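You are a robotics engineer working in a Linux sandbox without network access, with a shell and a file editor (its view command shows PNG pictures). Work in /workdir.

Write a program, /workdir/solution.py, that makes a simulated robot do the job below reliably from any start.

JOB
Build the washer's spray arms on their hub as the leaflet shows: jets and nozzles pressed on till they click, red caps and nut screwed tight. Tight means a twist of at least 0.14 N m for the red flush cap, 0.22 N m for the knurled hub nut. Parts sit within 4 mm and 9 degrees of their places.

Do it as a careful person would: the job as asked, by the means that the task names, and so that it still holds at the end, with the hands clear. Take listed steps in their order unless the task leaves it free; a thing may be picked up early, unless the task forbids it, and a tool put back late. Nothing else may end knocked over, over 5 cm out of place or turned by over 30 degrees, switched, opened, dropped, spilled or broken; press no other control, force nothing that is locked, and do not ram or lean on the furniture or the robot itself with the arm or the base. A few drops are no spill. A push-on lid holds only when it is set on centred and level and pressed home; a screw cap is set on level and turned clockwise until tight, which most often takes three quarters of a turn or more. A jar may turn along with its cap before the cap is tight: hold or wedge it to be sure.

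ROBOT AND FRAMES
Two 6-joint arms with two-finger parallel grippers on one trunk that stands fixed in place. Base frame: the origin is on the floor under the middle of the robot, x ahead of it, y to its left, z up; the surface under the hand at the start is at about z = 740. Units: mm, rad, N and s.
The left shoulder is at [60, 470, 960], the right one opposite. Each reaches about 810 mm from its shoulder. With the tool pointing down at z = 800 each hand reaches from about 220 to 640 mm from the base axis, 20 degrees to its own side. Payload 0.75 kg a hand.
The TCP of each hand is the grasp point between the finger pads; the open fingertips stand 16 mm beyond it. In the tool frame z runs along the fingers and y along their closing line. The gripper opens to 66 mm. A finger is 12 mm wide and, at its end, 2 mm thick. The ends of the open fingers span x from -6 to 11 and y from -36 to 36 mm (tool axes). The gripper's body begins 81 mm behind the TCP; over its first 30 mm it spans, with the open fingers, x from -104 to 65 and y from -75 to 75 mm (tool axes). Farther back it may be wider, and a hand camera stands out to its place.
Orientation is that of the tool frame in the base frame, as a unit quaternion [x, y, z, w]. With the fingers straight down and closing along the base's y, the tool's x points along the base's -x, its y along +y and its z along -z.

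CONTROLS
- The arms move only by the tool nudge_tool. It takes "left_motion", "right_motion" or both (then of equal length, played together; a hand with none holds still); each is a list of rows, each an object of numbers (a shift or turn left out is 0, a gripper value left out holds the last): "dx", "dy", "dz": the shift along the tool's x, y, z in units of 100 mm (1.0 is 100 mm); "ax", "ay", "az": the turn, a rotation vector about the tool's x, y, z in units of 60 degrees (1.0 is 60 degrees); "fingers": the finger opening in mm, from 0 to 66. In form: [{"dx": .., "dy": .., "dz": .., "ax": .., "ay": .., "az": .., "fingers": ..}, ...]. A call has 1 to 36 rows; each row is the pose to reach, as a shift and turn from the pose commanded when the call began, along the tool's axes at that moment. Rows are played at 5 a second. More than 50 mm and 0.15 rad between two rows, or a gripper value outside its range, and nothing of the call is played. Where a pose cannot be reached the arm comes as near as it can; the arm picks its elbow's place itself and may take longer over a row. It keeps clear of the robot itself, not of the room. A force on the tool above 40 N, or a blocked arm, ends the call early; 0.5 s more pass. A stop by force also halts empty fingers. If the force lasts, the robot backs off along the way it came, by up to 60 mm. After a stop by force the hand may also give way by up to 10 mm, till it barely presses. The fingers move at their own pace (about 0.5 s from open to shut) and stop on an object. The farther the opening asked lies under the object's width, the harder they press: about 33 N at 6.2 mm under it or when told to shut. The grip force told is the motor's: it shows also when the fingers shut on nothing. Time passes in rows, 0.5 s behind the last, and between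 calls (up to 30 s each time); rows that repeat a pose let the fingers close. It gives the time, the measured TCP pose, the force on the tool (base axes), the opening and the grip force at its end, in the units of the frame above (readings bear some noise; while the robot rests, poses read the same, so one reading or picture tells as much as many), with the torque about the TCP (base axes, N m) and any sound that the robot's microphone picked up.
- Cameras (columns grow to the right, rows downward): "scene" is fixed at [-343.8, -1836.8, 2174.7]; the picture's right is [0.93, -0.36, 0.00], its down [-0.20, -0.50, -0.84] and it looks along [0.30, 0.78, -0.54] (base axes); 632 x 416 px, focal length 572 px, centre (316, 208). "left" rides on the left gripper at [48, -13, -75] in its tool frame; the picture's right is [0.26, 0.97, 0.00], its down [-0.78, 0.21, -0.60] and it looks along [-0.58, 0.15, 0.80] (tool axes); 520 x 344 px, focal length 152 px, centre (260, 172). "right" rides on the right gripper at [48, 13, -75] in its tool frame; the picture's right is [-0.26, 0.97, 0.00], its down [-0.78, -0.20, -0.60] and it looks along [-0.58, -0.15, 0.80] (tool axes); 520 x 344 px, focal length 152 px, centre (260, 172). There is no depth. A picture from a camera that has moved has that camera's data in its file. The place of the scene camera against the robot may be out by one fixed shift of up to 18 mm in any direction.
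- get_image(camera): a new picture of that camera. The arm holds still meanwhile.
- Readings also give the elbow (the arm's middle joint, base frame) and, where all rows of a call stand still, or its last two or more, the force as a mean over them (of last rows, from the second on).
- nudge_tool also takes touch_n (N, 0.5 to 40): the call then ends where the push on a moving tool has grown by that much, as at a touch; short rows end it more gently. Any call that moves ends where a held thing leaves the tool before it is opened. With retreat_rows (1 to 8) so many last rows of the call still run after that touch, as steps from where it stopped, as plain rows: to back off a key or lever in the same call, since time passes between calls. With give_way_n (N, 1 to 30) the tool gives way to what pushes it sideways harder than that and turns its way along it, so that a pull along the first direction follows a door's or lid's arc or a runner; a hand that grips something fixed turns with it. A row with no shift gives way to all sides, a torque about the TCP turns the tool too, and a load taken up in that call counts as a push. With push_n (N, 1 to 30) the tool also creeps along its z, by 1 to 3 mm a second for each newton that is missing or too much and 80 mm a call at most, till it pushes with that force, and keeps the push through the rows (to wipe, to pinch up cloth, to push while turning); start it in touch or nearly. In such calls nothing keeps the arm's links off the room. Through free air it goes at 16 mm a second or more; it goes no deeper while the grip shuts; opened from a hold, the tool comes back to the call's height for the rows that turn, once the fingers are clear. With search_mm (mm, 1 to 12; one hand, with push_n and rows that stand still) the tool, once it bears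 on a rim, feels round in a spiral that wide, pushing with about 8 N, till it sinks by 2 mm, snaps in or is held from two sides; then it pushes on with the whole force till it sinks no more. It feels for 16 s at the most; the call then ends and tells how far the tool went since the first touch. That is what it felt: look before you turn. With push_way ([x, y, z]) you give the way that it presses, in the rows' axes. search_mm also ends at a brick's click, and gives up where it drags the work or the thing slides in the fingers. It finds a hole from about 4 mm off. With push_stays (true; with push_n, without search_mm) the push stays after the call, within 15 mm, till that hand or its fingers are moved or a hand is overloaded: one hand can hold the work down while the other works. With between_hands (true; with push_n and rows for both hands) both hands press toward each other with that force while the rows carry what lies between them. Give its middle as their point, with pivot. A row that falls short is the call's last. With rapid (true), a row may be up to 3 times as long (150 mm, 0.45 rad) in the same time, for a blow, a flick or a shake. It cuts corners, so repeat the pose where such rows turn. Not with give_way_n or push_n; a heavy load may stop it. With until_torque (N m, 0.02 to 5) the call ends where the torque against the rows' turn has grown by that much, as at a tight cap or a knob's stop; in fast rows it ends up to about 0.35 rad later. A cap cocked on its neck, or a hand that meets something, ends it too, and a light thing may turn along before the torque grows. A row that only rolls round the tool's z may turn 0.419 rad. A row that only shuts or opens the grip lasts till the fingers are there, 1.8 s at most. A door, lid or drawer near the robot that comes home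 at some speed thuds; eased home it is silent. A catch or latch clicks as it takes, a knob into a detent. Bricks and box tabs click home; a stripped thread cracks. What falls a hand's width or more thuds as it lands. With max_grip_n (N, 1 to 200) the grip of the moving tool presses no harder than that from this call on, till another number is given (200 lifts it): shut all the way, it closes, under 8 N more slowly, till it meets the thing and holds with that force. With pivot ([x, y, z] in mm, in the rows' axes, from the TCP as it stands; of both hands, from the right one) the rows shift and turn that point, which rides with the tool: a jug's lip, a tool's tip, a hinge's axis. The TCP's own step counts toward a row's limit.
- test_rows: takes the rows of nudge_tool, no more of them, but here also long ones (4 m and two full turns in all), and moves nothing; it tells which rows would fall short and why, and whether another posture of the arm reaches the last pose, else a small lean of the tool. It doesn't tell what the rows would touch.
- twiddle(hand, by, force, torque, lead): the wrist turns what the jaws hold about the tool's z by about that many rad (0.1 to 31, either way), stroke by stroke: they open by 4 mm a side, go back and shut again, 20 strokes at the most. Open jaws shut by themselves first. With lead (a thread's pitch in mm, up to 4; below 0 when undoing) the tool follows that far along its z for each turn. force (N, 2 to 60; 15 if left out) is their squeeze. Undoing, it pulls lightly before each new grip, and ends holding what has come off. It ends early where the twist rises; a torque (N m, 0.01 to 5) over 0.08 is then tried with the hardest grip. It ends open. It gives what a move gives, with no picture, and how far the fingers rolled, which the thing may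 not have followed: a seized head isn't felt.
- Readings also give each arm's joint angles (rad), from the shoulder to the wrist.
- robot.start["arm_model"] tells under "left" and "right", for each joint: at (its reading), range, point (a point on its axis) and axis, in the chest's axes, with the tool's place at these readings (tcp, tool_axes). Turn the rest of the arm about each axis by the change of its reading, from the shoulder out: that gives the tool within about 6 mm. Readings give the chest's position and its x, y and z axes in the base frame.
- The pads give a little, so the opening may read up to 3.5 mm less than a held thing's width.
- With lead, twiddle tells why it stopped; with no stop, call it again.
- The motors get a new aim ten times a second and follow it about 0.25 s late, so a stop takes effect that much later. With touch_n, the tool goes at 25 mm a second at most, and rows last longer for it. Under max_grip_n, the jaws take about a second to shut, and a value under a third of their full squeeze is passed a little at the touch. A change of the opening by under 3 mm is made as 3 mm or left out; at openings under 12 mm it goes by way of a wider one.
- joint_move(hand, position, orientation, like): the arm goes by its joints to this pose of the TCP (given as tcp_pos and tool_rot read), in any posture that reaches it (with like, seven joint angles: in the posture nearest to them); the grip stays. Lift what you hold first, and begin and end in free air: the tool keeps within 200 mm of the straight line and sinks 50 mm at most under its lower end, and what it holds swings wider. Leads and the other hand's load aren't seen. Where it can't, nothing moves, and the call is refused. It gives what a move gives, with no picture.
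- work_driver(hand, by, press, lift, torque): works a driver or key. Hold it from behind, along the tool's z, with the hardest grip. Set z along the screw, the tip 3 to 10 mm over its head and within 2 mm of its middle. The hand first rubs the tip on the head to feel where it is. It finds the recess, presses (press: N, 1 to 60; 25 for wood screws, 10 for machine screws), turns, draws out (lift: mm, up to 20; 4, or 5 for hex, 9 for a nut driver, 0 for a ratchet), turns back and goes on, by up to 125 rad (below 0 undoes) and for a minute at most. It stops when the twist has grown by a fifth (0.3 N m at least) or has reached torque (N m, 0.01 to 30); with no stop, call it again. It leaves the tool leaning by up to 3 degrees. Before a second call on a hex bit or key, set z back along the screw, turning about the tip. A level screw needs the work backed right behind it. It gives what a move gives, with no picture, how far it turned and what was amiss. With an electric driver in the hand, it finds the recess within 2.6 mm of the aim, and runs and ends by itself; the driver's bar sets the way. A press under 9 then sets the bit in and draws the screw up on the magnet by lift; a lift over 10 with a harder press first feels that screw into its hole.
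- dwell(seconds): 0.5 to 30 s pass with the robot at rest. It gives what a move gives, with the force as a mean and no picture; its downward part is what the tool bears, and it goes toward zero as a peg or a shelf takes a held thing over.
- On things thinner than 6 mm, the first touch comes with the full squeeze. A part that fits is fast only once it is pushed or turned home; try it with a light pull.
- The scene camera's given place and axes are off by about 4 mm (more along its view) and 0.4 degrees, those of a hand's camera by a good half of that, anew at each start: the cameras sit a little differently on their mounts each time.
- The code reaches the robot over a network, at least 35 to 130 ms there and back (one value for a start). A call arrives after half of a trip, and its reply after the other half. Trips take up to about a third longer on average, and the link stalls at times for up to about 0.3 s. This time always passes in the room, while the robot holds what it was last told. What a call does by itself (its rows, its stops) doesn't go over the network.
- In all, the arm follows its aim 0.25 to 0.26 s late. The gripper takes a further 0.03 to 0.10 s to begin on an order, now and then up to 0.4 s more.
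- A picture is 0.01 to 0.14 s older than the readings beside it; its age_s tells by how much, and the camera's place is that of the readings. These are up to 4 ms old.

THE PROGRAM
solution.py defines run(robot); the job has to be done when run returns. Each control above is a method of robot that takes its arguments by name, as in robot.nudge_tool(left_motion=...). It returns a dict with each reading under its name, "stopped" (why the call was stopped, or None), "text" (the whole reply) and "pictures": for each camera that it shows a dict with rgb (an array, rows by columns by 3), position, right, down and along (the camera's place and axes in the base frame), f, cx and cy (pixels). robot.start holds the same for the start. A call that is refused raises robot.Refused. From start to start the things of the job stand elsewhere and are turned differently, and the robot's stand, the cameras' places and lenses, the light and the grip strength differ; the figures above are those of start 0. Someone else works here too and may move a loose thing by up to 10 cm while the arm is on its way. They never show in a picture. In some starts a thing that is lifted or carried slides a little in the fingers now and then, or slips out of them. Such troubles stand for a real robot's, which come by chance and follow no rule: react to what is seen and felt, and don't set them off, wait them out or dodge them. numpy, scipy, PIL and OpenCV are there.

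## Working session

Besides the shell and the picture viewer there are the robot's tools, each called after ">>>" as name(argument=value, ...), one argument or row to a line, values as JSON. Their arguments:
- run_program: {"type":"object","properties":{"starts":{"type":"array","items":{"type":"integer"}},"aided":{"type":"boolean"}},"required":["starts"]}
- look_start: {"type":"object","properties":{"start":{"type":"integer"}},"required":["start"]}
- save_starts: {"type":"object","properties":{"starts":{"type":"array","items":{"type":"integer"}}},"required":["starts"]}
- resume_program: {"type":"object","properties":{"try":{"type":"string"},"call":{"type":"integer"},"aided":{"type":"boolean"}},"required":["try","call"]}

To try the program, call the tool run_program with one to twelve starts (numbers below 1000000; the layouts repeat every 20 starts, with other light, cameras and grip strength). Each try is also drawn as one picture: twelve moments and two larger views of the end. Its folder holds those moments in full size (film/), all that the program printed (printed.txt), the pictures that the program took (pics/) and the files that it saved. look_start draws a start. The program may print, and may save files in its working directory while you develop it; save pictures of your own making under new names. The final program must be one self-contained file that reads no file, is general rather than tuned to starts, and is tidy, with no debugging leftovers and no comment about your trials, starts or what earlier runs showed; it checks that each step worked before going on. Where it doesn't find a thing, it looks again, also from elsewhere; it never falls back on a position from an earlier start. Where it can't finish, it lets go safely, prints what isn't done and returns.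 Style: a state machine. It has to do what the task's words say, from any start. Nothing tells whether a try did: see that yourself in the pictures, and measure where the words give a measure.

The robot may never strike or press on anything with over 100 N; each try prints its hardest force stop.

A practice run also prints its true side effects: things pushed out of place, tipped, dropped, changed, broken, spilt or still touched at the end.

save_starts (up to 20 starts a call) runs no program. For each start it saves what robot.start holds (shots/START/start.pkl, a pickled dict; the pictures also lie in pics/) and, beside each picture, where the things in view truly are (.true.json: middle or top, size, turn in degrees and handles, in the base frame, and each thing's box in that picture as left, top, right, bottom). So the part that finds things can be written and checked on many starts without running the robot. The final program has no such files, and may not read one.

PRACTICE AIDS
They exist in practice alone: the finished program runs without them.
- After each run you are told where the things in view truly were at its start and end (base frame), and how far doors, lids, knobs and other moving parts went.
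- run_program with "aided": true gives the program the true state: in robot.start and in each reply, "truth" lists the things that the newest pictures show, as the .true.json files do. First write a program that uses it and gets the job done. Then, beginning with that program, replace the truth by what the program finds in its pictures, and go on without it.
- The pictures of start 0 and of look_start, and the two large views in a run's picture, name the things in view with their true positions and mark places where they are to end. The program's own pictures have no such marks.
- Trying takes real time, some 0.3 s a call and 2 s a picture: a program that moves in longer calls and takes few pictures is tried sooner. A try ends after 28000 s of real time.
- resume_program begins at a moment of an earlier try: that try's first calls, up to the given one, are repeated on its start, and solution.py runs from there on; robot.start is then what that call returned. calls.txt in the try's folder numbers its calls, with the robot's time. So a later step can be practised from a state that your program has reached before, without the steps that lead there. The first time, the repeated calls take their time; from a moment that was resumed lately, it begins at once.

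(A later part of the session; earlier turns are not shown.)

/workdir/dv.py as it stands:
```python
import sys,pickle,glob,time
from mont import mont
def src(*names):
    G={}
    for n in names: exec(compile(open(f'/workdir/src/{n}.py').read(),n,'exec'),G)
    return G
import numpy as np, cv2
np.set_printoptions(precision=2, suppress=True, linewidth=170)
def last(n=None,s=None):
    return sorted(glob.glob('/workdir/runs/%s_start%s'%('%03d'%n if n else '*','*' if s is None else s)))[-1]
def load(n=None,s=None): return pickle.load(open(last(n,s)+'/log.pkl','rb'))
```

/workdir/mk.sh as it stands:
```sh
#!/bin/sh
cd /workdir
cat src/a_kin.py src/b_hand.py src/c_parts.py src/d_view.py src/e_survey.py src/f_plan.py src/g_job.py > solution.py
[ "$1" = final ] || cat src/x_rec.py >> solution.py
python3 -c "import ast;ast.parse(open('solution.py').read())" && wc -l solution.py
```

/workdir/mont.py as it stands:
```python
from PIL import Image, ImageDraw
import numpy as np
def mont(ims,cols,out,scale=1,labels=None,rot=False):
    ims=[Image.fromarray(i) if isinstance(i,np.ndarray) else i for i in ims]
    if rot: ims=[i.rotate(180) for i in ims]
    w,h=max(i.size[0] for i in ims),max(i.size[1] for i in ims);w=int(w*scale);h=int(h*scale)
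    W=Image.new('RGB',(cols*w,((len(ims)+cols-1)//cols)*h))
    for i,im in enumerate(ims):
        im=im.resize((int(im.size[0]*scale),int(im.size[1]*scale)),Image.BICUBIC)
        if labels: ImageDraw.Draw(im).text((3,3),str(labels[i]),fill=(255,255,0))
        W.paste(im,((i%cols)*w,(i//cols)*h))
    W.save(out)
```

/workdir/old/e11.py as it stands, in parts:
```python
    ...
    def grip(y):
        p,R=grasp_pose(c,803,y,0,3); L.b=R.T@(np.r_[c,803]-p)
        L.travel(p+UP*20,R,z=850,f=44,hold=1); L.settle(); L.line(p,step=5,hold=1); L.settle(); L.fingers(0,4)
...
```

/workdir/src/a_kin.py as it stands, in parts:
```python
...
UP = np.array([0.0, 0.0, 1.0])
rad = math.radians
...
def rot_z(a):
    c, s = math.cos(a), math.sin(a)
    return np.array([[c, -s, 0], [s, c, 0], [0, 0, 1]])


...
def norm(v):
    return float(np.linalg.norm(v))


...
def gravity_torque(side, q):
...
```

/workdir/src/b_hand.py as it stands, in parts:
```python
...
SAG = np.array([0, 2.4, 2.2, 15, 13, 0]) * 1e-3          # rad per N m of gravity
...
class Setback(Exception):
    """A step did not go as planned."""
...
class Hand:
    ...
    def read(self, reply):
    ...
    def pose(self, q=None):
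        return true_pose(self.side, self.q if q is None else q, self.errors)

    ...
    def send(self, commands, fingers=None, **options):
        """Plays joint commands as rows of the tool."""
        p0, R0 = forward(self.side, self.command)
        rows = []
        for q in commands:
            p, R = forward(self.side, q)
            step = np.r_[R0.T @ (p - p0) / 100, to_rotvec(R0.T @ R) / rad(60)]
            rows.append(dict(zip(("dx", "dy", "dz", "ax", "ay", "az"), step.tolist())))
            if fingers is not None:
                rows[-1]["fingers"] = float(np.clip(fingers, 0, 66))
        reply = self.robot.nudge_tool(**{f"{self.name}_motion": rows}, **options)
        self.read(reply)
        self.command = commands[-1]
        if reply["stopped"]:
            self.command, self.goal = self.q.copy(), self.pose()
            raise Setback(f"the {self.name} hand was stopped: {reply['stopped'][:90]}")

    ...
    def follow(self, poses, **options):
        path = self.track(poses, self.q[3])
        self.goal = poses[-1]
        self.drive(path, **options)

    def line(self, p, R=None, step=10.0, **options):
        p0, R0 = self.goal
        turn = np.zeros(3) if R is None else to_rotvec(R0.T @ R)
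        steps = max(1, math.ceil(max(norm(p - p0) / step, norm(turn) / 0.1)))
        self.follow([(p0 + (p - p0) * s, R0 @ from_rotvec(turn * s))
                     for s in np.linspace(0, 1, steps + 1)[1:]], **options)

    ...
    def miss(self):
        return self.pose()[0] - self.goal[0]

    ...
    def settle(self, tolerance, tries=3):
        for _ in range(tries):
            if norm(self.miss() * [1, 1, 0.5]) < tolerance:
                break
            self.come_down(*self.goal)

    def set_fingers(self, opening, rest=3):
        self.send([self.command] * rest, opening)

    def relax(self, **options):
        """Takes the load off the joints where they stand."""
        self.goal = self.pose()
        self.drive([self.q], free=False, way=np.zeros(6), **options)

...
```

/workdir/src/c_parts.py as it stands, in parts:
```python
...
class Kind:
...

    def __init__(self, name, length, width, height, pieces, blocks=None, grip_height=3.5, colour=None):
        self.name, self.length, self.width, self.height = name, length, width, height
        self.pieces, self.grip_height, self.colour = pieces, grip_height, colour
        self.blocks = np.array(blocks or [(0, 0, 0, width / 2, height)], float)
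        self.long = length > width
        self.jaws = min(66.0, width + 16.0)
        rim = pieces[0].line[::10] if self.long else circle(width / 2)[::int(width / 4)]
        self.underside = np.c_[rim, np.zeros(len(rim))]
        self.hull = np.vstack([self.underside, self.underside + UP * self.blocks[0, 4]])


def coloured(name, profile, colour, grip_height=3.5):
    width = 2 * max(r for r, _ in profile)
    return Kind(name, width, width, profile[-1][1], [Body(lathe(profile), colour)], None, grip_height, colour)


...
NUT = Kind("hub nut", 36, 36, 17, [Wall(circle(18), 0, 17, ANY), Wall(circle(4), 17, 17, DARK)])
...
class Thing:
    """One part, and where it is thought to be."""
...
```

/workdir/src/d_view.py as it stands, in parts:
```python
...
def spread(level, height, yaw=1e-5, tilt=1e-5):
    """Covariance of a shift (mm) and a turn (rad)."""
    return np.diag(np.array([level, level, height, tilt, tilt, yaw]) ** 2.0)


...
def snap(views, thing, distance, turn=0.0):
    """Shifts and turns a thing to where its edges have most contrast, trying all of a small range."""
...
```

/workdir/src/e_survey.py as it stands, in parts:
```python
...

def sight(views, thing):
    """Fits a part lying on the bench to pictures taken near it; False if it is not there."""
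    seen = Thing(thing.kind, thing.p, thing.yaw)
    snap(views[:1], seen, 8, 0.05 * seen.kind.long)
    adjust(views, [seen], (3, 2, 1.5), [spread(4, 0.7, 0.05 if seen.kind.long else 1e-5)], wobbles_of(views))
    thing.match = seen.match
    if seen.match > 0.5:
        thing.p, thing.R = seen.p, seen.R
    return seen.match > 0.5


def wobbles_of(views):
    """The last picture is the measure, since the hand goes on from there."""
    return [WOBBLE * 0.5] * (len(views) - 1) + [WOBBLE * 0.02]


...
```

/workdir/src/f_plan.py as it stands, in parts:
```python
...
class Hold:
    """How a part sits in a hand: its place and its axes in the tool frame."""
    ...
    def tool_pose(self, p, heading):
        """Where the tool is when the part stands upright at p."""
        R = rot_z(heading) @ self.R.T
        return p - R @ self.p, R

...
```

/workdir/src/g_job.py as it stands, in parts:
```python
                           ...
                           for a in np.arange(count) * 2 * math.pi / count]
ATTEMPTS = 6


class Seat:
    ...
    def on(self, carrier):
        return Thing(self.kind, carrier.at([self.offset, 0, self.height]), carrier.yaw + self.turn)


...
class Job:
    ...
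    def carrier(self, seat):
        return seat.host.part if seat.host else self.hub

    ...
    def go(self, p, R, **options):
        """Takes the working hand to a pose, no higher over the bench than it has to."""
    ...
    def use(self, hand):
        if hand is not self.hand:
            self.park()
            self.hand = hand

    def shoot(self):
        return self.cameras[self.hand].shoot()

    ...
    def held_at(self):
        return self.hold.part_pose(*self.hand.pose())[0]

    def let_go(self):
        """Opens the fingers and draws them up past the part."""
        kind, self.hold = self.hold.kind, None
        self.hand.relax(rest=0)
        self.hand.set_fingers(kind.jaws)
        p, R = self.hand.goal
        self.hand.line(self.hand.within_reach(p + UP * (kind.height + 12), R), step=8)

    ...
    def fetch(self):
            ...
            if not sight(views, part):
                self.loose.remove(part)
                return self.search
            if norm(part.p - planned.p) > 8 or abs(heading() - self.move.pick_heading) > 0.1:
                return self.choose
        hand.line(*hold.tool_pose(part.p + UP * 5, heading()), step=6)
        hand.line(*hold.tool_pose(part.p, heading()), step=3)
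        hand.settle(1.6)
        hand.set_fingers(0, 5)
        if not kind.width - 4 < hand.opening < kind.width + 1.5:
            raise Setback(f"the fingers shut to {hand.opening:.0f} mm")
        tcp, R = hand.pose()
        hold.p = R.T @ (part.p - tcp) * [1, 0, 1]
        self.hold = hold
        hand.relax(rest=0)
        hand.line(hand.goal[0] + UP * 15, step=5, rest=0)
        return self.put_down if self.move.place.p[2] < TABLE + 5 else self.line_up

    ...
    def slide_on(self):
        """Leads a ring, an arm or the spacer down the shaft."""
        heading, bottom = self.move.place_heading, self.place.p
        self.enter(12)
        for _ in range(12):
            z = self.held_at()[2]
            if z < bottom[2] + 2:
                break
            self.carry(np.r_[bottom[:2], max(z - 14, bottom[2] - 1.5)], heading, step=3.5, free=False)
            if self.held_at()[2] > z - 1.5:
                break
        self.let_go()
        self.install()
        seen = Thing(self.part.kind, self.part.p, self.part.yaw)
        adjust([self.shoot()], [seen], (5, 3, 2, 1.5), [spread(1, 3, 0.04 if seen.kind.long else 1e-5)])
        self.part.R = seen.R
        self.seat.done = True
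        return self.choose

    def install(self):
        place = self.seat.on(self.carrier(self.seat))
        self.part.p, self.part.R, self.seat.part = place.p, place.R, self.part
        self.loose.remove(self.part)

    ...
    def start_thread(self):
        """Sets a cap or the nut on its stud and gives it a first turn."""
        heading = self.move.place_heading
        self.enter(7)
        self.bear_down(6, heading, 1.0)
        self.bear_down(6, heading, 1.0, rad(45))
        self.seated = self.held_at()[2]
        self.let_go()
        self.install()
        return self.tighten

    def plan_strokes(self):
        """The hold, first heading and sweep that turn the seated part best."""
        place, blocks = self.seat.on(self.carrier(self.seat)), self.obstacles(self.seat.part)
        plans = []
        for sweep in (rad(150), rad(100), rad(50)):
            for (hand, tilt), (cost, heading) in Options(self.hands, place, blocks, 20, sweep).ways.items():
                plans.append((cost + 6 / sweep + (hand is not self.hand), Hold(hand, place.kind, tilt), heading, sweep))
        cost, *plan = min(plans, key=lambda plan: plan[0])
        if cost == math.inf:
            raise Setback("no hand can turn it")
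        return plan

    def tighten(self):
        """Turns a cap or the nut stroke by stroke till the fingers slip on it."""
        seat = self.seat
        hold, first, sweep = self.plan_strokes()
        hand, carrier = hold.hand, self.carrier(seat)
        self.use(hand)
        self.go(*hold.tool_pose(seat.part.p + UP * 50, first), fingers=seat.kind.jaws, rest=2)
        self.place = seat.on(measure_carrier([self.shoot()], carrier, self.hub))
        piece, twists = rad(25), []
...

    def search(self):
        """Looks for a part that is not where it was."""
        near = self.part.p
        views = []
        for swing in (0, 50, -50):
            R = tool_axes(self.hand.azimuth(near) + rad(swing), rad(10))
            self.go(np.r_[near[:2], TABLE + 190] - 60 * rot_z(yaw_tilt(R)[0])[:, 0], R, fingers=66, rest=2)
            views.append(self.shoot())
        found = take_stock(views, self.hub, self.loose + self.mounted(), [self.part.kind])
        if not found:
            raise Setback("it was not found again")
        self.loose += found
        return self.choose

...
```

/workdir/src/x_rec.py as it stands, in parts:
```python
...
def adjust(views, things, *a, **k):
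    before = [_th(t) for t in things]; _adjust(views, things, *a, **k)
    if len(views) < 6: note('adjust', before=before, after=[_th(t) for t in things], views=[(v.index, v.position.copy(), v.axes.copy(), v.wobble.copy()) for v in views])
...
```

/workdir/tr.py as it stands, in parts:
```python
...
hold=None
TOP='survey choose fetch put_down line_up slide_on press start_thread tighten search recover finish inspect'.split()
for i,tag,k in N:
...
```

```bash
cd /workdir; python3 - <<'E'
import re
def sub(f,a,b,n=1):
    s=open(f).read(); assert s.count(a)>=1,(f,a); open(f,'w').write(s.replace(a,b) if n==0 else s.replace(a,b,n))
sub('src/b_hand.py','''            self.command, self.goal = self.q.copy(), self.pose()
''','''            self.command, self.goal = self.q - SAG * gravity_torque(self.side, self.q), self.pose()
''')
sub('src/c_parts.py','def coloured(name, profile, colour, grip_height=3.5):','def coloured(name, profile, colour, grip_height=5.0):')
sub('src/c_parts.py','grip_height=3.5, colour=None','grip_height=5.0, colour=None')
sub('src/e_survey.py','''def sight(views, thing):
    """Fits a part lying on the bench to pictures taken near it; False if it is not there."""
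    seen = Thing(thing.kind, thing.p, thing.yaw)
    snap(views[:1], seen, 8, 0.05 * seen.kind.long)
    adjust(views, [seen], (3, 2, 1.5), [spread(4, 0.7, 0.05 if seen.kind.long else 1e-5)], wobbles_of(views))
''','''def sight(views, thing, level=4.0, height=0.7):
    """Fits a part to pictures taken near it, given how well its place is known; False if it is not there."""
    seen = Thing(thing.kind, thing.p, thing.yaw)
    snap(views[:1], seen, 2 * level, 0.05 * seen.kind.long)
    adjust(views, [seen], (3, 2, 1.5), [spread(level, height, 0.05 if seen.kind.long else 1e-5)], wobbles_of(views))
''')
s=open('src/g_job.py').read()
a=s.index('    def tighten(self):'); b=s.index('    def search(self):')
s=s[:a]+'''    def grip(self, hold, p):
        """Shuts the fingers on a part that stands at p."""
        hand, kind = hold.hand, hold.kind
        hand.set_fingers(0, 4)
        if not kind.width - 4 < hand.opening < kind.width + 1.5:
            raise Setback(f"the fingers shut to {hand.opening:.0f} mm")
        tcp, R = hand.pose()
        hold.p = R.T @ (p - tcp) * [1, 0, 1]
        self.hold = hold
        hand.relax(rest=0)

    def stroke(self, heading, sweep):
        """Turns the held part clockwise in short pieces till it resists. Gives the twist after each piece."""
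        hand, middle, twists = self.hand, self.held_at(), []
        while len(twists) < round(sweep / PIECE):
            headings = heading - PIECE * (len(twists) + np.array([1, 2, 3]) / 3)
            hand.follow([self.hold.tool_pose(middle, h) for h in headings], rest=0, free=False)
            twists.append(hand.torque[2])
            if twists[-1] > STIFF_TWIST or abs(hand.miss() @ rot_z(headings[-1])[:, 0]) > 3.5:
                break
        return twists

    def tighten(self):
        """Turns a cap or the nut stroke by stroke till the fingers slip on it."""
        seat, part = self.seat, self.seat.part
        plan, first, sweep = self.plan_strokes()
        hand, floor = plan.hand, seat.on(self.carrier(seat)).p[2]
        self.use(hand)
        self.go(*plan.tool_pose(part.p + UP * 30, first), fingers=part.kind.jaws, rest=2)
        sight([self.shoot()], part)
        hand.line(*plan.tool_pose(part.p, first), step=5)
        twists = []
        while len(twists) * PIECE < 2 * math.pi * (9 if part.kind is NUT else 5):
            if not sight([self.shoot()], part, 2, 1.2):
                raise Setback("it is not seen between the fingers")
            part.p[2] = np.clip(part.p[2], floor, floor + 8)
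            hand.goal = plan.tool_pose(part.p, first)
            hand.settle(1.8, 2)
            self.grip(Hold(hand, part.kind, plan.tilt), part.p)
            latest = self.stroke(first, sweep)
            twists += latest
            part.p = self.held_at()
            if len(twists) > 8 and np.mean(twists[-5:]) > STIFF_TWIST and min(twists[-5:]) > 0.15:
                self.place = seat.on(self.carrier(seat))
                self.let_go()
                return self.check
            self.hold = None
            hand.relax(rest=0)
            hand.set_fingers(part.kind.jaws, 2)
            back = np.linspace(first - len(latest) * PIECE, first, 2 * len(latest) + 1)[1:]
            hand.follow([plan.tool_pose(part.p, heading) for heading in back])
        raise Setback("it does not get tight")

    def check(self):
        """Looks whether the part sits on its seat."""
        seat = self.seat
        place = seat.on(self.carrier(seat))
        seen = Thing(seat.kind, place.p, place.yaw)
        sight([self.shoot()], seen, 4 if seat.host else 1.5, 3)
        seat.part.p, seat.part.R = place.p, seen.R
        seat.done = True
        return self.choose

'''+s[b:]
open('src/g_job.py','w').write(s)
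G='src/g_job.py'
sub(G,'ATTEMPTS = 6\n','ATTEMPTS = 6\nPIECE, STIFF_TWIST = rad(16), 0.21\n')
sub(G,'''        hand.set_fingers(0, 5)
        if not kind.width - 4 < hand.opening < kind.width + 1.5:
            raise Setback(f"the fingers shut to {hand.opening:.0f} mm")
        tcp, R = hand.pose()
        hold.p = R.T @ (part.p - tcp) * [1, 0, 1]
        self.hold = hold
        hand.relax(rest=0)
''','''        self.grip(hold, part.p)
''')
sub(G,'''        seen = Thing(self.part.kind, self.part.p, self.part.yaw)
        adjust([self.shoot()], [seen], (5, 3, 2, 1.5), [spread(1, 3, 0.04 if seen.kind.long else 1e-5)])
        self.part.R = seen.R
        self.seat.done = True
        return self.choose
''','''        return self.check
''')
sub(G,'''        self.install()
        self.seat.done = True
        return self.choose
''','''        self.install()
        return self.check
''')
sub(G,'''        self.seated = self.held_at()[2]
        self.let_go()
        self.install()
''','''        self.install()
        self.part.p = self.held_at() * [1, 1, 0] + UP * max(self.held_at()[2], self.place.p[2])
        self.let_go()
''')
sub(G,'(rad(150), rad(100), rad(50))','(8 * PIECE, 6 * PIECE, 3 * PIECE)')
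s=open('tr.py').read().replace("recover finish inspect","recover finish inspect check"); open('tr.py','w').write(s)
E
./mk.sh; python3 - <<'E'
import sys; sys.path.insert(0,'/workdir')
from dv import *
for s in (0,1,3,5):
    L,N=load(27,s)
    f=[max(l[2]['left_finger_force'],l[2]['right_finger_force']) for l in L if isinstance(l[2],dict) and 'left_finger_force' in l[2]]
    print(s,np.percentile([x for x in f if x>20],[10,50,90]))
E
```

```text
1560 solution.py
0 [32.5 33.  33.4]
1 [22.6 23.  23.4]
3 [32.7 33.  33.4]
5 [32.5 33.  33.4]
```

>>> run_program(
  starts=[0,1,3,5],
  aided=true,
)

```text
start 0: the program ran to its end; ended at 713 s after 440 calls; force stops 0; side effects: none; picture: runs/028_start0/film.png
truly, at the start (base frame, mm): grey wash arm middle [501.0, 338.0, 756.0], turned 1.0 degrees; black rinse arm middle [430.0, -178.0, 752.0], turned 0.0 degrees; green spacer middle [437.0, -243.0, 753.0], turned -52.0 degrees; white thrust ring middle [555.0, 261.0, 744.0], turned 20.0 degrees; white thrust ring middle [629.0, 213.0, 744.0], turned 131.0 degrees; blue jet middle [385.0, 593.0, 749.0], turned 18.0 degrees; blue jet middle [502.0, 415.0, 749.0], turned 17.0 degrees; blue jet middle [695.0, 466.0, 749.0], turned -66.0 degrees; blue jet middle [390.0, 462.0, 749.0], turned -26.0 degrees; red flush cap middle [331.0, 469.0, 748.0], turned -65.0 degrees; red flush cap middle [604.0, 432.0, 748.0], turned -29.0 degrees; yellow nozzle middle [425.0, -129.0, 748.0], turned 18.0 degrees; yellow nozzle middle [321.0, -24.0, 748.0], turned 177.0 degrees; yellow nozzle middle [548.0, -225.0, 748.0], turned -10.0 degrees; yellow nozzle middle [323.0, 143.0, 748.0], turned 46.0 degrees; yellow nozzle middle [372.0, 148.0, 748.0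], turned -154.0 degrees
truly, at the end (base frame, mm): grey wash arm middle [470.0, 100.0, 795.0], turned -92.0 degrees; black rinse arm middle [430.0, -178.0, 752.0], turned 0.0 degrees; green spacer middle [437.0, -243.0, 753.0], turned -52.0 degrees; blue jet middle [466.0, 5.0, 812.0], turned -121.0 degrees; red flush cap middle [464.0, -53.0, 816.0], turned -148.0 degrees; yellow nozzle middle [425.0, -129.0, 748.0], turned 18.0 degrees; yellow nozzle middle [504.0, -333.0, 748.0], turned -88.0 degrees; knurled hub nut middle [412.0, -69.0, 748.0], turned 130.0 degrees; red clip middle [400.0, -515.0, 752.0], turned -90.0 degrees; blue stacking post middle [470.0, -520.0, 775.0], turned -90.0 degrees; green divider middle [465.0, -586.0, 776.0], turned 0.0 degrees; divider stand middle [465.0, -640.0, 753.0], turned -90.0 degrees; blue stacking post middle [540.0, -520.0, 775.0], turned -90.0 degrees
red cap: the left hand cannot reach [468. -49. 826.]
Not done: red cap, green spacer, rinse arm, yellow nozzle, yellow nozzle, yellow nozzle, yellow nozzle, yellow nozzle, yellow nozzle, white ring, hub nut

start 1: the program ran to its end; ended at 372 s after 203 calls; force stops 0; side effects: none; picture: runs/028_start1/film.png
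truly, at the start (base frame, mm): grey wash arm middle [437.0, 307.0, 756.0], turned -1.0 degrees; black rinse arm middle [460.0, -231.0, 752.0], turned -14.0 degrees; green spacer middle [306.0, -10.0, 753.0], turned 120.0 degrees; white thrust ring middle [601.0, -19.0, 744.0], turned -166.0 degrees; white thrust ring middle [269.0, 162.0, 744.0], turned 145.0 degrees; blue jet middle [522.0, 157.0, 749.0], turned -106.0 degrees; blue jet middle [365.0, 196.0, 749.0], turned -1.0 degrees; blue jet middle [360.0, 399.0, 749.0], turned -67.0 degrees; blue jet middle [302.0, 429.0, 749.0], turned 138.0 degrees; red flush cap middle [603.0, 376.0, 748.0], turned -114.0 degrees; red flush cap middle [406.0, 506.0, 748.0], turned -67.0 degrees; yellow nozzle middle [285.0, -174.0, 748.0], turned -11.0 degrees; yellow nozzle middle [405.0, -342.0, 748.0], turned 163.0 degrees; yellow nozzle middle [290.0, -429.0, 748.0], turned 55.0 degrees; yellow nozzle middle [437.0, 146.0, 748.0], turned 141.0 degrees; knurled hub nut middle [307.0, 94.0, 748.0], turned -5.0 degrees
truly, at the end (base frame, mm): grey wash arm middle [420.0, 50.0, 795.0], turned -87.0 degrees; black rinse arm middle [460.0, -231.0, 752.0], turned -14.0 degrees; green spacer middle [306.0, -10.0, 753.0], turned 120.0 degrees; white thrust ring middle [601.0, -19.0, 744.0], turned -166.0 degrees; blue jet middle [423.0, 1.0, 813.0], turned -146.0 degrees; blue jet middle [302.0, 429.0, 749.0], turned 138.0 degrees; red flush cap middle [603.0, 376.0, 748.0], turned -114.0 degrees; red flush cap middle [406.0, 506.0, 748.0], turned -67.0 degrees; yellow nozzle middle [285.0, -174.0, 748.0], turned -11.0 degrees; yellow nozzle middle [405.0, -342.0, 748.0], turned 163.0 degrees; yellow nozzle middle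 [290.0, -429.0, 748.0], turned 55.0 degrees; yellow nozzle middle [511.0, 45.0, 748.0], turned -99.0 degrees; knurled hub nut middle [307.0, 94.0, 748.0], turned -5.0 degrees; red clip middle [350.0, -565.0, 752.0], turned -90.0 degrees; blue stacking post middle [420.0, -570.0, 775.0], turned -90.0 degrees; green divider middle [415.0, -636.0, 776.0], turned 0.0 degrees
blue jet: it did not click
Not done: blue jet, blue jet, blue jet, red cap, red cap, green spacer, rinse arm, yellow nozzle, yellow nozzle, yellow nozzle, yellow nozzle, yellow nozzle, yellow nozzle, white ring, hub nut

start 3: the program ran to its end; ended at 1400 s after 840 calls; force stops 0; side effects: none; picture: runs/028_start3/film.png
truly, at the start (base frame, mm): grey wash arm middle [531.0, 257.0, 756.0], turned -6.0 degrees; black rinse arm middle [456.0, -233.0, 752.0], turned 178.0 degrees; green spacer middle [400.0, -137.0, 753.0], turned -148.0 degrees; white thrust ring middle [659.0, -65.0, 744.0], turned 34.0 degrees; white thrust ring middle [448.0, 141.0, 744.0], turned 172.0 degrees; blue jet middle [611.0, 113.0, 749.0], turned 3.0 degrees; blue jet middle [541.0, 112.0, 749.0], turned 164.0 degrees; blue jet middle [552.0, 54.0, 749.0], turned 141.0 degrees; blue jet middle [412.0, 371.0, 749.0], turned 19.0 degrees; red flush cap middle [609.0, 40.0, 748.0], turned -111.0 degrees; red flush cap middle [322.0, 263.0, 748.0], turned 34.0 degrees; yellow nozzle middle [455.0, -289.0, 748.0], turned -41.0 degrees; yellow nozzle middle [449.0, -334.0, 748.0], turned -159.0 degrees; yellow nozzle middle [641.0, -405.0, 748.0], turned -75.0 degrees; yellow nozzle middle [331.0, -397.0, 748.0], turned 35.0 degrees; yellow nozzle middle [526.0, -166.0, 748.0], turned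 116.0 degrees
truly, at the end (base frame, mm): grey wash arm middle [470.0, 0.0, 795.0], turned -91.0 degrees; black rinse arm middle [470.0, 0.0, 841.0], turned -180.0 degrees; green spacer middle [470.0, 0.0, 816.0], turned -97.0 degrees; white thrust ring middle [659.0, -65.0, 744.0], turned 34.0 degrees; blue jet middle [469.0, -95.0, 812.0], turned 62.0 degrees; red flush cap middle [468.0, -153.0, 811.0], turned -160.0 degrees; red flush cap middle [473.0, 153.0, 811.0], turned 64.0 degrees; yellow nozzle middle [600.0, 1.0, 854.0], turned 60.0 degrees; yellow nozzle middle [526.0, -166.0, 748.0], turned 116.0 degrees; yellow nozzle middle [520.0, 0.0, 854.0], turned 71.0 degrees; knurled hub nut middle [573.0, -45.0, 748.0], turned 75.0 degrees; red clip middle [400.0, -615.0, 752.0], turned -90.0 degrees; blue stacking post middle [470.0, -620.0, 775.0], turned -90.0 degrees; green divider middle [465.0, -686.0, 776.0], turned 0.0 degrees; blue stacking post middle [540.0, -620.0, 775.0], turned -90.0 degrees; divider stand middle [465.0, -740.0, 753.0], turned -90.0 degrees
yellow nozzle: it did not click
Not done: yellow nozzle, yellow nozzle, white ring, hub nut

start 5: the program ran to its end; ended at 1189 s after 721 calls; force stops 0; side effects: none; picture: runs/028_start5/film.png
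truly, at the start (base frame, mm): grey wash arm middle [490.0, 195.0, 756.0], turned 0.0 degrees; black rinse arm middle [466.0, -279.0, 752.0], turned -1.0 degrees; green spacer middle [573.0, -32.0, 753.0], turned -82.0 degrees; white thrust ring middle [362.0, -36.0, 744.0], turned -151.0 degrees; white thrust ring middle [409.0, 343.0, 744.0], turned 110.0 degrees; blue jet middle [375.0, 76.0, 749.0], turned 155.0 degrees; blue jet middle [331.0, 307.0, 749.0], turned 96.0 degrees; blue jet middle [304.0, 61.0, 749.0], turned -26.0 degrees; red flush cap middle [360.0, 29.0, 748.0], turned -79.0 degrees; red flush cap middle [587.0, 297.0, 748.0], turned -148.0 degrees; yellow nozzle middle [654.0, -52.0, 748.0], turned -88.0 degrees; yellow nozzle middle [514.0, -388.0, 748.0], turned 106.0 degrees; yellow nozzle middle [557.0, -137.0, 748.0], turned -61.0 degrees; yellow nozzle middle [332.0, -341.0, 748.0], turned -55.0 degrees; yellow nozzle middle [614.0, -396.0, 748.0], turned -127.0 degrees; yellow nozzle middle [341.0, -155.0, 748.0], turned -108.0 degrees
truly, at the end (base frame, mm): grey wash arm middle [470.0, -50.0, 795.0], turned -87.0 degrees; black rinse arm middle [552.0, 2.0, 795.0], turned 17.0 degrees; green spacer middle [470.0, -51.0, 816.0], turned -60.0 degrees; white thrust ring middle [409.0, 343.0, 744.0], turned 110.0 degrees; blue jet middle [472.0, -100.0, 812.0], turned 156.0 degrees; blue jet middle [465.0, 45.0, 812.0], turned 96.0 degrees; blue jet middle [474.0, -145.0, 812.0], turned 32.0 degrees; blue jet middle [468.0, 0.0, 812.0], turned -36.0 degrees; red flush cap middle [477.0, -203.0, 811.0], turned -68.0 degrees; red flush cap middle [463.0, 103.0, 811.0], turned -156.0 degrees; yellow nozzle middle [288.0, -127.0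, 748.0], turned -32.0 degrees; yellow nozzle middle [514.0, -388.0, 748.0], turned 106.0 degrees; yellow nozzle middle [557.0, -137.0, 748.0], turned -61.0 degrees; yellow nozzle middle [332.0, -341.0, 748.0], turned -55.0 degrees; yellow nozzle middle [614.0, -396.0, 748.0], turned -127.0 degrees; yellow nozzle middle [341.0, -155.0, 748.0], turned -108.0 degrees
rinse arm: it does not go on
Not done: rinse arm, yellow nozzle, yellow nozzle, yellow nozzle, yellow nozzle, yellow nozzle, yellow nozzle, white ring, hub nut
```

```bash
cd /workdir; cat > st.py <<'E'
# strokes: st.py run start...
from dv import *
for s in sys.argv[2:]:
    L,N=load(int(sys.argv[1]),int(s)); cur=None; line=''
    for i,tag,k in N:
        if tag=='>tighten': print('start',s,'call',i,'seat',k['seat'],k['part'][0],'part',k['part'][1]); n=0
        if tag=='>stroke':
            cur=[]; p,R=k['pose']; n+=1; r=L[i][2]; h=k['hand']
            head='  %2d %s t%.0f g%.0f at %s hp %.1f'%(n,h[0],np.degrees(k['hold'][2]),r[h+'_finger_force'],(p+R@k['hold'][0]).round(1),k['hold'][0][0])
        elif tag=='drive' and cur is not None:
            p,R=k['pose']; d=(p-k['goal'][0]); x=np.cross(R[:,1],[0,0,1]); cur.append('%2.0f/%+.0f'%(100*k['torque'][2],d@x))
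        elif tag in('<stroke','!stroke'): print(head,' '.join(cur)); cur=None
E
python3 st.py 28 0 3 5 | cut -c1-150
```

```text
start 0 call 266 seat 6 red cap part [471.87 255.89 802.84]
   1 l t0 g33 at [473.2 255.2 804.8] hp 4.2 14/+0  9/+0  2/-0 11/+1 11/+0 11/+1 11/+2 17/+2
   2 l t0 g33 at [472.8 255.1 805.7] hp 2.3  9/-1 12/-0 12/+0  5/+1 12/+1 12/+1  8/+1  9/+1
   3 l t0 g33 at [472.1 254.  806. ] hp 3.1  8/+0 12/-2  6/+1  9/+1  7/+1 11/+0 13/-1  7/-1
   4 l t0 g32 at [473.1 254.  805.7] hp 4.4 13/+1  9/+1 10/-0  9/-1  4/-0  4/-1  7/-1 12/-1
   5 l t0 g33 at [472.4 253.7 805.6] hp 3.4  9/+0 14/+0  6/+0  5/-0  3/+0  7/-1  4/-0  8/-0
   6 l t0 g33 at [470.5 253.7 805.6] hp 3.3  5/+1  8/+2  9/+1 10/-1  6/-2  5/-1  6/-1  6/-1
   7 l t0 g33 at [469.7 253.7 804.7] hp 2.7  9/+0  9/+1 13/+1 13/+1 13/-1  7/-1  8/-1  6/-1
   8 l t0 g33 at [467.4 253.8 803.9] hp 3.6 13/-0 12/+1  8/+0  7/-1  9/+0  4/-0 10/-0 19/-0
   9 l t0 g33 at [467.  253.8 803.4] hp 4.8 36/+2
  10 l t0 g33 at [469.1 254.1 803.2] hp 3.4 51/+2
  11 l t0 g32 at [472.5 254.3 803.1] hp 2.9 49/+2
  12 l t0 g33 at [476.3 253.6 803.6] hp 3.6 57/+2
start 3 call 305 seat 6 red cap part [467.3  155.84 802.9 ]
   1 l t0 g33 at [468.4 154.2 805.1] hp 5.8 10/+1  8/+0  9/+0  8/+1  8/-0 10/-0  7/-1 15/-1
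   2 l t0 g33 at [469.8 155.1 805.6] hp 2.5 12/-1 13/+0 12/+0  8/+1 10/+1  8/+1  7/+1 11/+1
   3 l t0 g33 at [472.9 154.8 805.7] hp 1.4 12/+0 10/-1 13/+1 11/+1  8/+0  7/+1 15/+1  6/+1
   4 l t0 g33 at [473.  154.4 805. ] hp 4.6  8/-0  8/+1 12/+1 12/+0  8/-0  8/-1 12/-1 10/-1
   5 l t0 g33 at [474.  154.9 804.3] hp 4.3 12/+1  6/+0  7/+0 10/-1 10/+1 10/+1  7/+1 10/+1
   6 l t0 g34 at [474.9 154.4 804.1] hp 3.5  5/+1 12/+1 13/+1 11/+1  9/-0  9/-0  8/-0  9/+0
   7 l t0 g33 at [474.  154.2 803.4] hp 3.1  9/+0  4/-0  8/+0 14/-0  5/-0 10/-0 11/-0  8/-1
   8 l t0 g33 at [474.6 153.8 803.3] hp 4.9 14/-0 10/+0 10/+0 12/-0 10/-2  7/-2  7/-2  7/-2
   9 l t0 g33 at [472.8 154.6 803.3] hp 4.1 17/+1 31/+1
  10 l t0 g33 at [474.2 153.9 803.3] hp 2.5 50/+0
  11 l t0 g33 at [470.6 154.  803.5] hp 3.6 47/+3
  12 l t0 g32 at [471.4 154.  803.1] hp 4.5 41/+1
start 3 call 499 seat 7 red cap part [ 464.28 -152.9   802.82]
   1 r t0 g33 at [ 469.2 -148.9  805.1] hp 3.4 12/-0 16/+0 12/-1  9/-0  9/+0 13/+1 13/+2 12/+4
   2 r t0 g33 at [ 467.9 -150.3  806. ] hp 3.0  9/-0  6/+1 11/-2  9/-1  9/-1 11/-0 11/+1 13/+2
   3 r t0 g34 at [ 465.  -150.5  805.7] hp 2.6  7/-0  9/+0 13/+1 11/+0 10/+0 11/+1 10/+2  8/+3
   4 r t0 g33 at [ 466.9 -150.9  806.5] hp 2.6  9/+0 11/-0 11/-0 10/+1  8/+2 16/+1 12/+1 11/+1
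   5 r t0 g32 at [ 465.7 -151.1  806.4] hp 2.5 11/+0  8/+1  8/+1 15/+1 11/+0 10/-1 12/+1 14/+1
   6 r t0 g33 at [ 464.8 -151.4  805.9] hp 3.5  7/+1 10/+1 11/+2 12/+0  8/-1 10/+2  7/+0 11/+1
   7 r t0 g33 at [ 465.3 -150.7  805. ] hp 2.8 13/+0 16/-0 11/-0 11/+2  6/-0 13/-1 10/+0 14/+2
   8 r t0 g33 at [ 465.5 -151.4  803.8] hp 4.4 11/+0 10/-0 10/-0 11/-0 13/+1  9/-2 13/+0 29/-1
   9 r t0 g33 at [ 464.4 -150.8  803.5] hp 3.4 30/-0
  10 r t0 g33 at [ 463.5 -150.9  803.5] hp 3.6 45/+1
  11 r t0 g33 at [ 459.6 -150.8  803. ] hp 3.2 45/+1
  12 r t0 g33 at [ 459.1 -151.1  803.3] hp 4.8 50/+2
start 5 call 294 seat 6 red cap part [464.4  106.15 803.17]
   1 l t0 g33 at [466.7 105.3 805.9] hp 3.3 13/+0  5/+0 14/+1 12/+1 13/+0 10/+1 10/+0 11/+0
   2 l t0 g33 at [466.1 104.3 806.7] hp 3.8 11/+1  9/+1 11/+1 13/+0 13/-1 13/-1  8/-1 12/-1
   3 l t0 g33 at [465.7 104.8 806.9] hp 4.5 10/+2 10/+1  9/+1 14/-1 11/-2 15/-1 11/-1 10/-1
   4 l t0 g33 at [464.2 104.5 807.8] hp 7.1 15/+2  9/+2 11/+2  9/+1 10/-1 11/-3  9/-4
   5 l t0 g33 at [467.4 104.1 807. ] hp 4.6 12/+1 13/+1 11/+1  8/+0  8/-2 10/-3 10/-4
   6 l t0 g32 at [469.7 104.5 806. ] hp 3.5 14/+2 10/+1  8/+1 14/-1  8/-1  6/-3  9/-3  8/-2
   7 l t0 g33 at [467.1 104.9 804.9] hp 3.7  9/+1 12/+1 12/+1 12/+1 10/-0 11/-0 12/-1 12/-1
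   8 l t0 g33 at [466.2 104.4 804.7] hp 6.0 10/+2 15/+1 10/+1  9/+0 11/-2  9/-3  9/-4
   9 l t0 g33 at [466.4 104.1 804. ] hp 5.0 10/+2 12/+2 19/+2 32/-1
  10 l t0 g33 at [470.8 105.2 803. ] hp 4.8 46/+4
  11 l t0 g33 at [473.5 104.3 803.5] hp 3.9 47/+1
  12 l t0 g33 at [471.6 104.8 804. ] hp 1.7 50/+1
start 5 call 475 seat 7 red cap part [ 463.54 -202.54  803.26]
   1 r t0 g34 at [ 470.4 -202.4  806.4] hp 2.9 10/+0 11/+1 13/+0 13/+0  8/+1  8/-0 11/-1  7/-0
   2 r t0 g33 at [ 473.4 -203.8  806.9] hp 2.6  6/-1 11/-0 11/+0 13/+1 12/-0  9/-1  8/-1 11/-3
   3 r t0 g33 at [ 475.  -203.3  806.9] hp 4.1 11/-0  9/+0  8/-0 10/+0 12/-0 13/-2 10/-2  6/-3
   4 r t0 g33 at [ 474.1 -203.7  805.7] hp 3.4 16/-0  6/-1 10/-1 15/-1 17/-1 10/-0 13/-3 13/-3
   5 r t0 g33 at [ 473.  -203.7  805.6] hp 2.8  8/-0  8/+0  7/+1 11/+1  8/+0 12/-1  6/-2  6/-2
   6 r t0 g32 at [ 475.4 -203.5  807.4] hp 2.3 16/-0  7/-1 11/-1  9/+0  7/-0  6/-1  9/-3 10/-3
   7 r t0 g33 at [ 475.6 -204.3  805.9] hp 2.7  9/+0 10/+0  9/+0 16/+0  9/-0  8/-1 11/-3  7/-3
   8 r t0 g33 at [ 476.9 -204.   805.1] hp 4.6  9/+0 10/-0 12/-1  9/-1 14/-1 13/-2 13/-4
   9 r t0 g33 at [ 475.1 -204.4  804.7] hp 3.2 23/+0
  10 r t0 g33 at [ 474.  -204.   804.2] hp 3.0 33/-0
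  11 r t0 g33 at [ 473.2 -204.1  803.8] hp 4.2 48/+0
  12 r t0 g33 at [ 468.3 -202.8  803.1] hp 3.5 49/-0
  13 r t0 g33 at [ 464.2 -202.7  803.1] hp 4.6 46/+0
```

```bash
cd /workdir; python3 tr.py 28 0 400 440 -d -a | cut -c1-150 | tail -22; echo; python3 tr.py 28 1 150 203 -d -a | cut -c1-150 | tail -42
```

```text
426 684s >line_up  l seat 7
   428 drive l at [473.5 -53.5 862.7] miss [-2.5 -2.3 8.7] [-0.4 -0.4 -0.5] F [-9 9 0] T [-0.03 -0.03 0.07] op 26.6  
   429 adj red cap [473.0 -53.8 862.8] moved [0.3 0.1 -0.3] [0.5 -0.1 0.0] m 1.00
   429 hold [9.9 0.3 20.8] [0.1 -144.5 0.2]
   429 adj wash arm [472.4 100.5 779.1] moved [-0.2 -1.5 0.1] [-0.0 -0.1 0.1] m 0.80
   430 drive l at [466.8 -49.9 829.4] miss [0.8 1.5 3.1] [-0.1 -0.1 -0.1] F [2 -1 2] T [0.07 0.03 0.00] op 26.6  
   431 adj red cap [466.1 -50.1 829.5] moved [0.1 -0.2 -0.1] [-0.1 -0.2 0.0] m 1.00
   431 hold [9.8 0.3 20.9] [0.1 -144.6 0.5]
   431 adj wash arm [472.3 99.5 779.3] moved [-0.3 -2.4 0.3] [-0.1 -0.1 0.1] m 0.69
431 694s >start_thread  l seat 7
   432 drive l at [465.1 -50.2 816.5] miss [-0.5 2.0 0.1] [0.2 0.3 -0.3] F [-8 8 1] T [0.08 0.06 -0.02] op 26.6  
   433 drive l at [466.0 -50.4 815.7] miss [0.5 1.9 -0.7] [0.2 0.3 -0.2] F [-8 9 1] T [-0.01 -0.07 0.03] op 26.6  
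   434 drive l at [465.7 -51.2 815.5] miss [0.1 1.1 -0.9] [0.2 0.2 0.1] F [-8 9 0] T [-0.03 -0.07 0.04] op 26.6  
   435 drive l at [466.5 -52.6 808.1] miss [0.7 -0.2 2.7] [-0.2 -0.4 -0.2] F [2 -1 3] T [0.08 0.04 -0.04] op 26.6  
   436 drive l at [466.5 -51.5 804.5] miss [-0.1 1.1 -2.7] [0.0 0.0 0.0] F [0 1 5] T [0.08 -0.02 -0.04] op 26.5 push 6 
436 702s !bear_down Setback('the left hand cannot reach [468. -49. 826.]')
436 702s !start_thread Setback('the left hand cannot reach [468. -49. 826.]')
436 702s >recover  l seat 7
436 702s >finish  l seat 7
   437 drive l at [466.8 -51.7 804.7] miss [0.3 -0.2 0.2] [-0.0 -0.0 0.1] F [1 -1 -0] T [-0.03 0.05 -0.03] op 26.5  
   439 drive l at [465.6 -51.0 831.1] miss [-0.8 0.5 -1.3] [0.1 0.0 -0.1] F [0 0 -4] T [-0.09 -0.01 -0.01] op 42.5  
   440 drive l at [299.9 520.0 1002.6] miss [-0.1 -0.0 2.6] [0.1 -0.6 -0.1] F [4 1 1] T [-0.06 -0.06 -0.04] op 42.5  

   171 drive l at [417.4 100.7 833.6] miss [-0.7 -1.3 0.5] [0.1 0.5 -0.0] F [0 -1 -4] T [-0.03 -0.10 -0.01] op 35.0  
171 325s >check  l seat 2
   172 adj blue jet [419.5 102.0 803.5] moved [-0.2 0.3 0.5] [0.0 -0.0 -0.0] m 1.00
172 325s >fetch  l seat 3 blue jet [522.3 158.7 740.0] cost 1.7 left tilt 12 pick -34 place [419.8 1.0 803.0] -83
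   173 drive l at [525.5 160.9 835.5] miss [2.3 2.8 0.1] [-0.1 -0.2 0.0] F [1 -0 2] T [0.13 0.03 -0.06] op 35.0  
   174 adj blue jet [521.3 159.0 740.0] moved [-0.2 0.2 -0.0] [0.0 -0.0 -0.0] m 1.00
   175 drive l at [523.1 158.5 794.7] miss [0.9 0.2 0.3] [0.2 -0.2 0.1] F [1 -0 2] T [0.02 0.09 -0.06] op 35.0  
   176 adj blue jet [521.0 159.0 740.0] moved [-0.3 0.0 0.0] [0.0 -0.0 -0.0] m 1.00
   177 drive l at [522.4 157.5 767.6] miss [0.5 -0.9 0.2] [-0.1 0.0 -0.0] F [-1 -0 3] T [0.05 0.04 0.03] op 35.0  
   178 drive l at [522.6 157.4 763.1] miss [0.6 -0.9 0.7] [-0.1 -0.0 -0.0] F [1 -1 2] T [0.08 0.04 0.05] op 35.0  
   180 drive l at [521.7 156.6 763.1] miss [-0.6 -0.5 0.2] [-0.2 0.3 -0.0] F [0 -1 -1] T [0.05 0.04 0.06] op 17.5  
   181 drive l at [520.1 158.7 753.3] miss [-0.4 0.3 -1.7] [0.1 0.2 -0.4] F [0 0 -5] T [-0.07 -0.05 -0.03] op 17.5  
181 336s >line_up  l seat 3
   182 drive l at [418.8 -1.4 855.5] miss [-1.0 -2.3 1.5] [-0.2 0.0 -0.1] F [1 -1 2] T [0.10 0.01 0.01] op 17.5  
   183 adj blue jet [419.8 -0.5 855.6] moved [-0.1 0.2 0.4] [0.2 0.0 0.0] m 1.00
   183 hold [7.0 -0.1 21.5] [-0.0 -167.8 0.0]
   183 adj wash arm [418.8 52.9 779.4] moved [0.1 0.9 0.4] [-0.0 -0.0 -0.8] m 0.70
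   184 drive l at [416.8 0.8 827.1] miss [-2.5 -2.0 0.7] [-0.1 0.0 -0.2] F [0 -1 2] T [0.11 0.03 0.06] op 17.5  
   185 adj blue jet [418.4 2.0 827.3] moved [-0.1 0.2 0.4] [-0.2 0.0 0.0] m 0.92
   185 hold [7.1 -0.2 21.1] [-0.1 -168.0 -0.0]
   185 adj wash arm [419.3 52.7 779.1] moved [0.6 0.7 0.1] [-0.0 -0.0 -0.8] m 0.65
185 342s >press  l seat 3
   186 drive l at [417.3 1.6 817.5] miss [-2.6 -1.0 1.4] [-0.2 0.0 -0.2] F [-0 -1 2] T [0.11 0.04 0.06] op 17.5  
   187 drive l at [416.8 3.9 813.3] miss [-3.0 1.0 -2.8] [0.7 0.3 -0.2] F [-2 3 2] T [0.08 0.01 0.03] op 17.5  
   188 drive l at [418.7 1.5 816.6] miss [-1.2 -1.3 0.5] [0.1 -0.0 -0.4] F [1 -1 3] T [0.09 0.03 -0.07] op 17.5  
   189 drive l at [419.6 3.9 814.9] miss [-0.2 1.2 -1.2] [0.0 0.4 0.0] F [-2 1 2] T [0.09 0.03 0.05] op 17.5  
   190 drive l at [422.4 1.8 810.4] miss [2.4 -0.8 8.3] [-0.4 -0.3 0.1] F [-1 3 9] T [0.17 0.15 0.05] op 17.5  
   191 drive l at [422.3 1.7 810.3] miss [2.3 -0.9 1.9] [-0.4 -0.3 0.1] F [0 0 8] T [-0.02 0.01 -0.04] op 17.5 push 3 
   192 drive l at [422.3 1.7 810.2] miss [2.3 -0.9 1.9] [-0.4 -0.4 0.1] F [5 -5 10] T [0.12 0.09 -0.05] op 17.5 push 3 
   193 drive l at [422.3 1.7 810.3] miss [2.3 -0.9 2.1] [-0.4 -0.4 0.1] F [4 -5 9] T [0.12 0.09 -0.03] op 17.5 push 3 
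   194 drive l at [422.1 1.7 810.2] miss [2.1 -0.8 0.4] [-0.5 -0.4 0.1] F [1 -1 10] T [-0.13 -0.09 -0.02] op 17.5 push 7 
   195 drive l at [421.8 1.9 810.0] miss [1.9 -0.6 0.3] [-0.5 -0.1 0.3] F [-1 1 12] T [-0.06 -0.11 0.02] op 17.5 push 11 
   196 drive l at [422.5 2.0 809.2] miss [2.5 -0.5 -0.3] [-0.5 -0.3 0.3] F [1 -1 16] T [0.00 0.15 -0.05] op 17.5 push 15 
   197 drive l at [422.6 2.0 809.0] miss [2.7 -0.6 0.3] [-0.5 -0.1 0.1] F [1 -2 20] T [0.06 0.14 0.06] op 17.5 push 19 
   198 drive l at [422.6 2.0 808.6] miss [2.7 -0.5 0.1] [-0.5 -0.1 0.3] F [3 -3 23] T [0.07 0.14 -0.05] op 17.5 push 23 
   199 drive l at [420.1 5.1 796.5] miss [0.4 2.3 -11.6] [0.4 0.6 0.2] F [4 -4 22] T [-0.12 -0.03 0.02] op 17.1 push 27 
199 361s !press Setback('it did not click')
199 361s >recover  l seat 3
199 361s >finish  l seat 3
   200 drive l at [419.7 4.4 798.1] miss [-0.3 -0.7 1.5] [-0.1 0.1 -0.0] F [-5 6 -0] T [0.01 -0.09 -0.01] op 17.1  
   202 drive l at [419.8 5.4 828.2] miss [-0.3 0.4 1.7] [-0.2 -0.2 -0.1] F [2 -1 -4] T [-0.12 0.00 -0.01] op 35.0  
   203 drive l at [298.6 521.0 1001.4] miss [-1.4 1.0 1.4] [0.3 -0.5 0.3] F [4 1 1] T [-0.03 0.04 -0.05] op 35.0  
```

```bash
cd /workdir; cat > pr.py <<'E'
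# presses: pr.py run start...
from dv import *
for s in sys.argv[2:]:
    L,N=load(int(sys.argv[1]),int(s)); cur=None
    for i,tag,k in N:
        if tag=='>press':
            cur=[]; hold=k['hold']; place=k['place'][1]; hub=k['hub'][1]; h=k['hand']; u=(place-hub)*[1,1,0]; r=np.linalg.norm(u); u/=r; v=np.cross([0,0,1],u)
            tip=min((np.array(x)-hold[0])@hold[1][:,2] for x in [(8.6,0,16),(-1,0,16)])
            head='%s:%d %s %s r%.0f t%.0f g%.0f tip%.0f|'%(s,i,k['part'][0][0],h[0],r,np.degrees(hold[2]),L[i-1][2][h+'_finger_force'],tip)
        elif tag=='drive' and cur is not None:
            p,R=k['pose']; d=p+R@hold[0]-place; heard=L[i][2].get('heard','') if isinstance(L[i][2],dict) else ''
            if k['push'] is None and not any('N' in c for c in cur): cur=cur[-1:]+['(%.1f,%.1f,%.1f)'%(d@u,d@v,d[2])]
            elif k['push'] is not None:
                n=np.linalg.norm(k['push'])
                if n<4 and cur[-1][:2]=='3N': cur.pop()
                cur.append('%.0fN%.1f%s'%(n,d[2],'*' if heard else '')); last_d=d
        elif tag in('<press','!press'): print(head,' '.join(cur),'end(%.1f,%.1f)'%(last_d@u,last_d@v),'FAIL'*(tag[0]=='!')); cur=None
E
python3 pr.py 28 0 1 3 5
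```

```text
0:144 b l r50 t0 g33 tip4| (0.0,-0.9,14.1) (1.0,-1.6,1.8) 3N1.1 7N1.2 11N0.9 15N-0.1* end(1.6,-0.9) 
0:171 b l r50 t12 g32 tip3| (0.5,-0.4,12.5) (2.0,1.3,6.2) 3N1.4 7N0.4 11N0.2 15N-0.9* end(-1.4,1.7) 
0:201 b l r95 t0 g33 tip3| (0.4,0.0,13.1) (1.1,-0.8,-0.2) 3N-1.7 7N-1.6 11N-2.0 15N-3.0* end(1.8,-0.8) 
0:228 b l r95 t24 g33 tip3| (0.4,-1.0,12.4) (2.4,1.5,6.1) 3N5.9 7N6.1 11N5.7 15N4.2 19N-3.5* end(-1.4,-1.9) 
1:156 b l r52 t0 g23 tip3| (-0.0,-0.6,13.5) (-1.0,-1.3,0.3) 3N-0.8 7N-0.6 11N-0.7 15N-2.0* end(-0.8,0.1) 
1:185 b l r48 t12 g23 tip5| (-1.2,-0.3,11.8) (0.9,2.6,7.3) 3N7.2 7N7.1 11N6.9 15N6.1 19N5.9 23N5.5 27N-6.5 end(-2.4,0.2) FAIL
3:144 b l r50 t12 g33 tip4| (2.5,2.1,9.9) (-0.5,-0.7,2.4) 3N1.1 7N0.9 11N0.1 15N-0.8* end(1.0,-0.6) 
3:192 b r r51 t12 g33 tip4| (0.4,-0.1,13.2) (-1.1,1.4,5.9) 3N0.1 7N-0.1 11N-1.1* end(0.6,1.0) 
3:219 b l r96 t12 g33 tip3| (0.4,0.2,12.6) (-0.1,-0.5,0.6) 3N-2.2 7N-2.1 11N-2.6 15N-3.7* end(0.2,-1.8) 
3:267 b r r96 t12 g33 tip5| (-0.2,1.1,13.0) (0.7,0.1,-0.1) 3N-3.3 7N-3.3 11N-3.7 15N-5.1* end(0.8,1.5) 
3:711 y r r130 t44 g33 tip6| (0.7,-0.8,12.0) (-0.1,2.4,0.6) 3N-6.9 7N-10.8 11N-16.0* end(-0.2,-1.9) 
3:739 y r r89 t35 g33 tip4| (0.3,0.3,13.7) (1.5,-0.8,3.0) 3N-1.1 7N-5.5 11N-10.2* end(1.1,-2.8) 
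3:765 y r r49 t24 g33 tip6| (-1.8,1.7,12.6) (1.2,-0.1,4.5) 3N3.5 7N2.8 11N1.2 15N-2.9* end(1.4,-1.5) 
3:795 y r r50 t12 g33 tip4| (0.6,-0.0,11.7) (0.2,-0.7,4.5) 3N2.9 7N1.2 11N-0.1 15N-4.1* end(0.4,0.5) 
3:822 y r r90 t12 g33 tip4| (-0.1,0.9,12.7) (0.4,-1.0,1.5) 3N-6.2 7N-6.3 11N-7.5 15N-8.6 19N-9.7 23N-12.0 27N-15.3 end(-4.1,-1.8) FAIL
5:147 b l r51 t12 g33 tip6| (-0.1,0.9,14.4) (-0.4,-0.6,2.0) 3N-0.3 7N0.1 11N-0.2 15N-1.6* end(0.7,-0.1) 
5:182 b r r51 t12 g33 tip2| (0.2,0.5,12.4) (0.4,-0.6,0.9) 3N0.6 7N0.6 11N0.4 15N-0.7* end(-0.4,0.4) 
5:211 b l r96 t12 g33 tip2| (-0.0,0.1,12.6) (0.8,-1.1,-0.8) 3N-2.5 7N-2.3 11N-2.7 15N-3.9* end(1.2,-1.8) 
5:257 b r r96 t0 g34 tip2| (-0.1,0.3,13.2) (-0.4,0.7,-1.2) 3N-2.4 7N-2.4 11N-2.7 15N-3.8* end(-0.1,0.7) 
```

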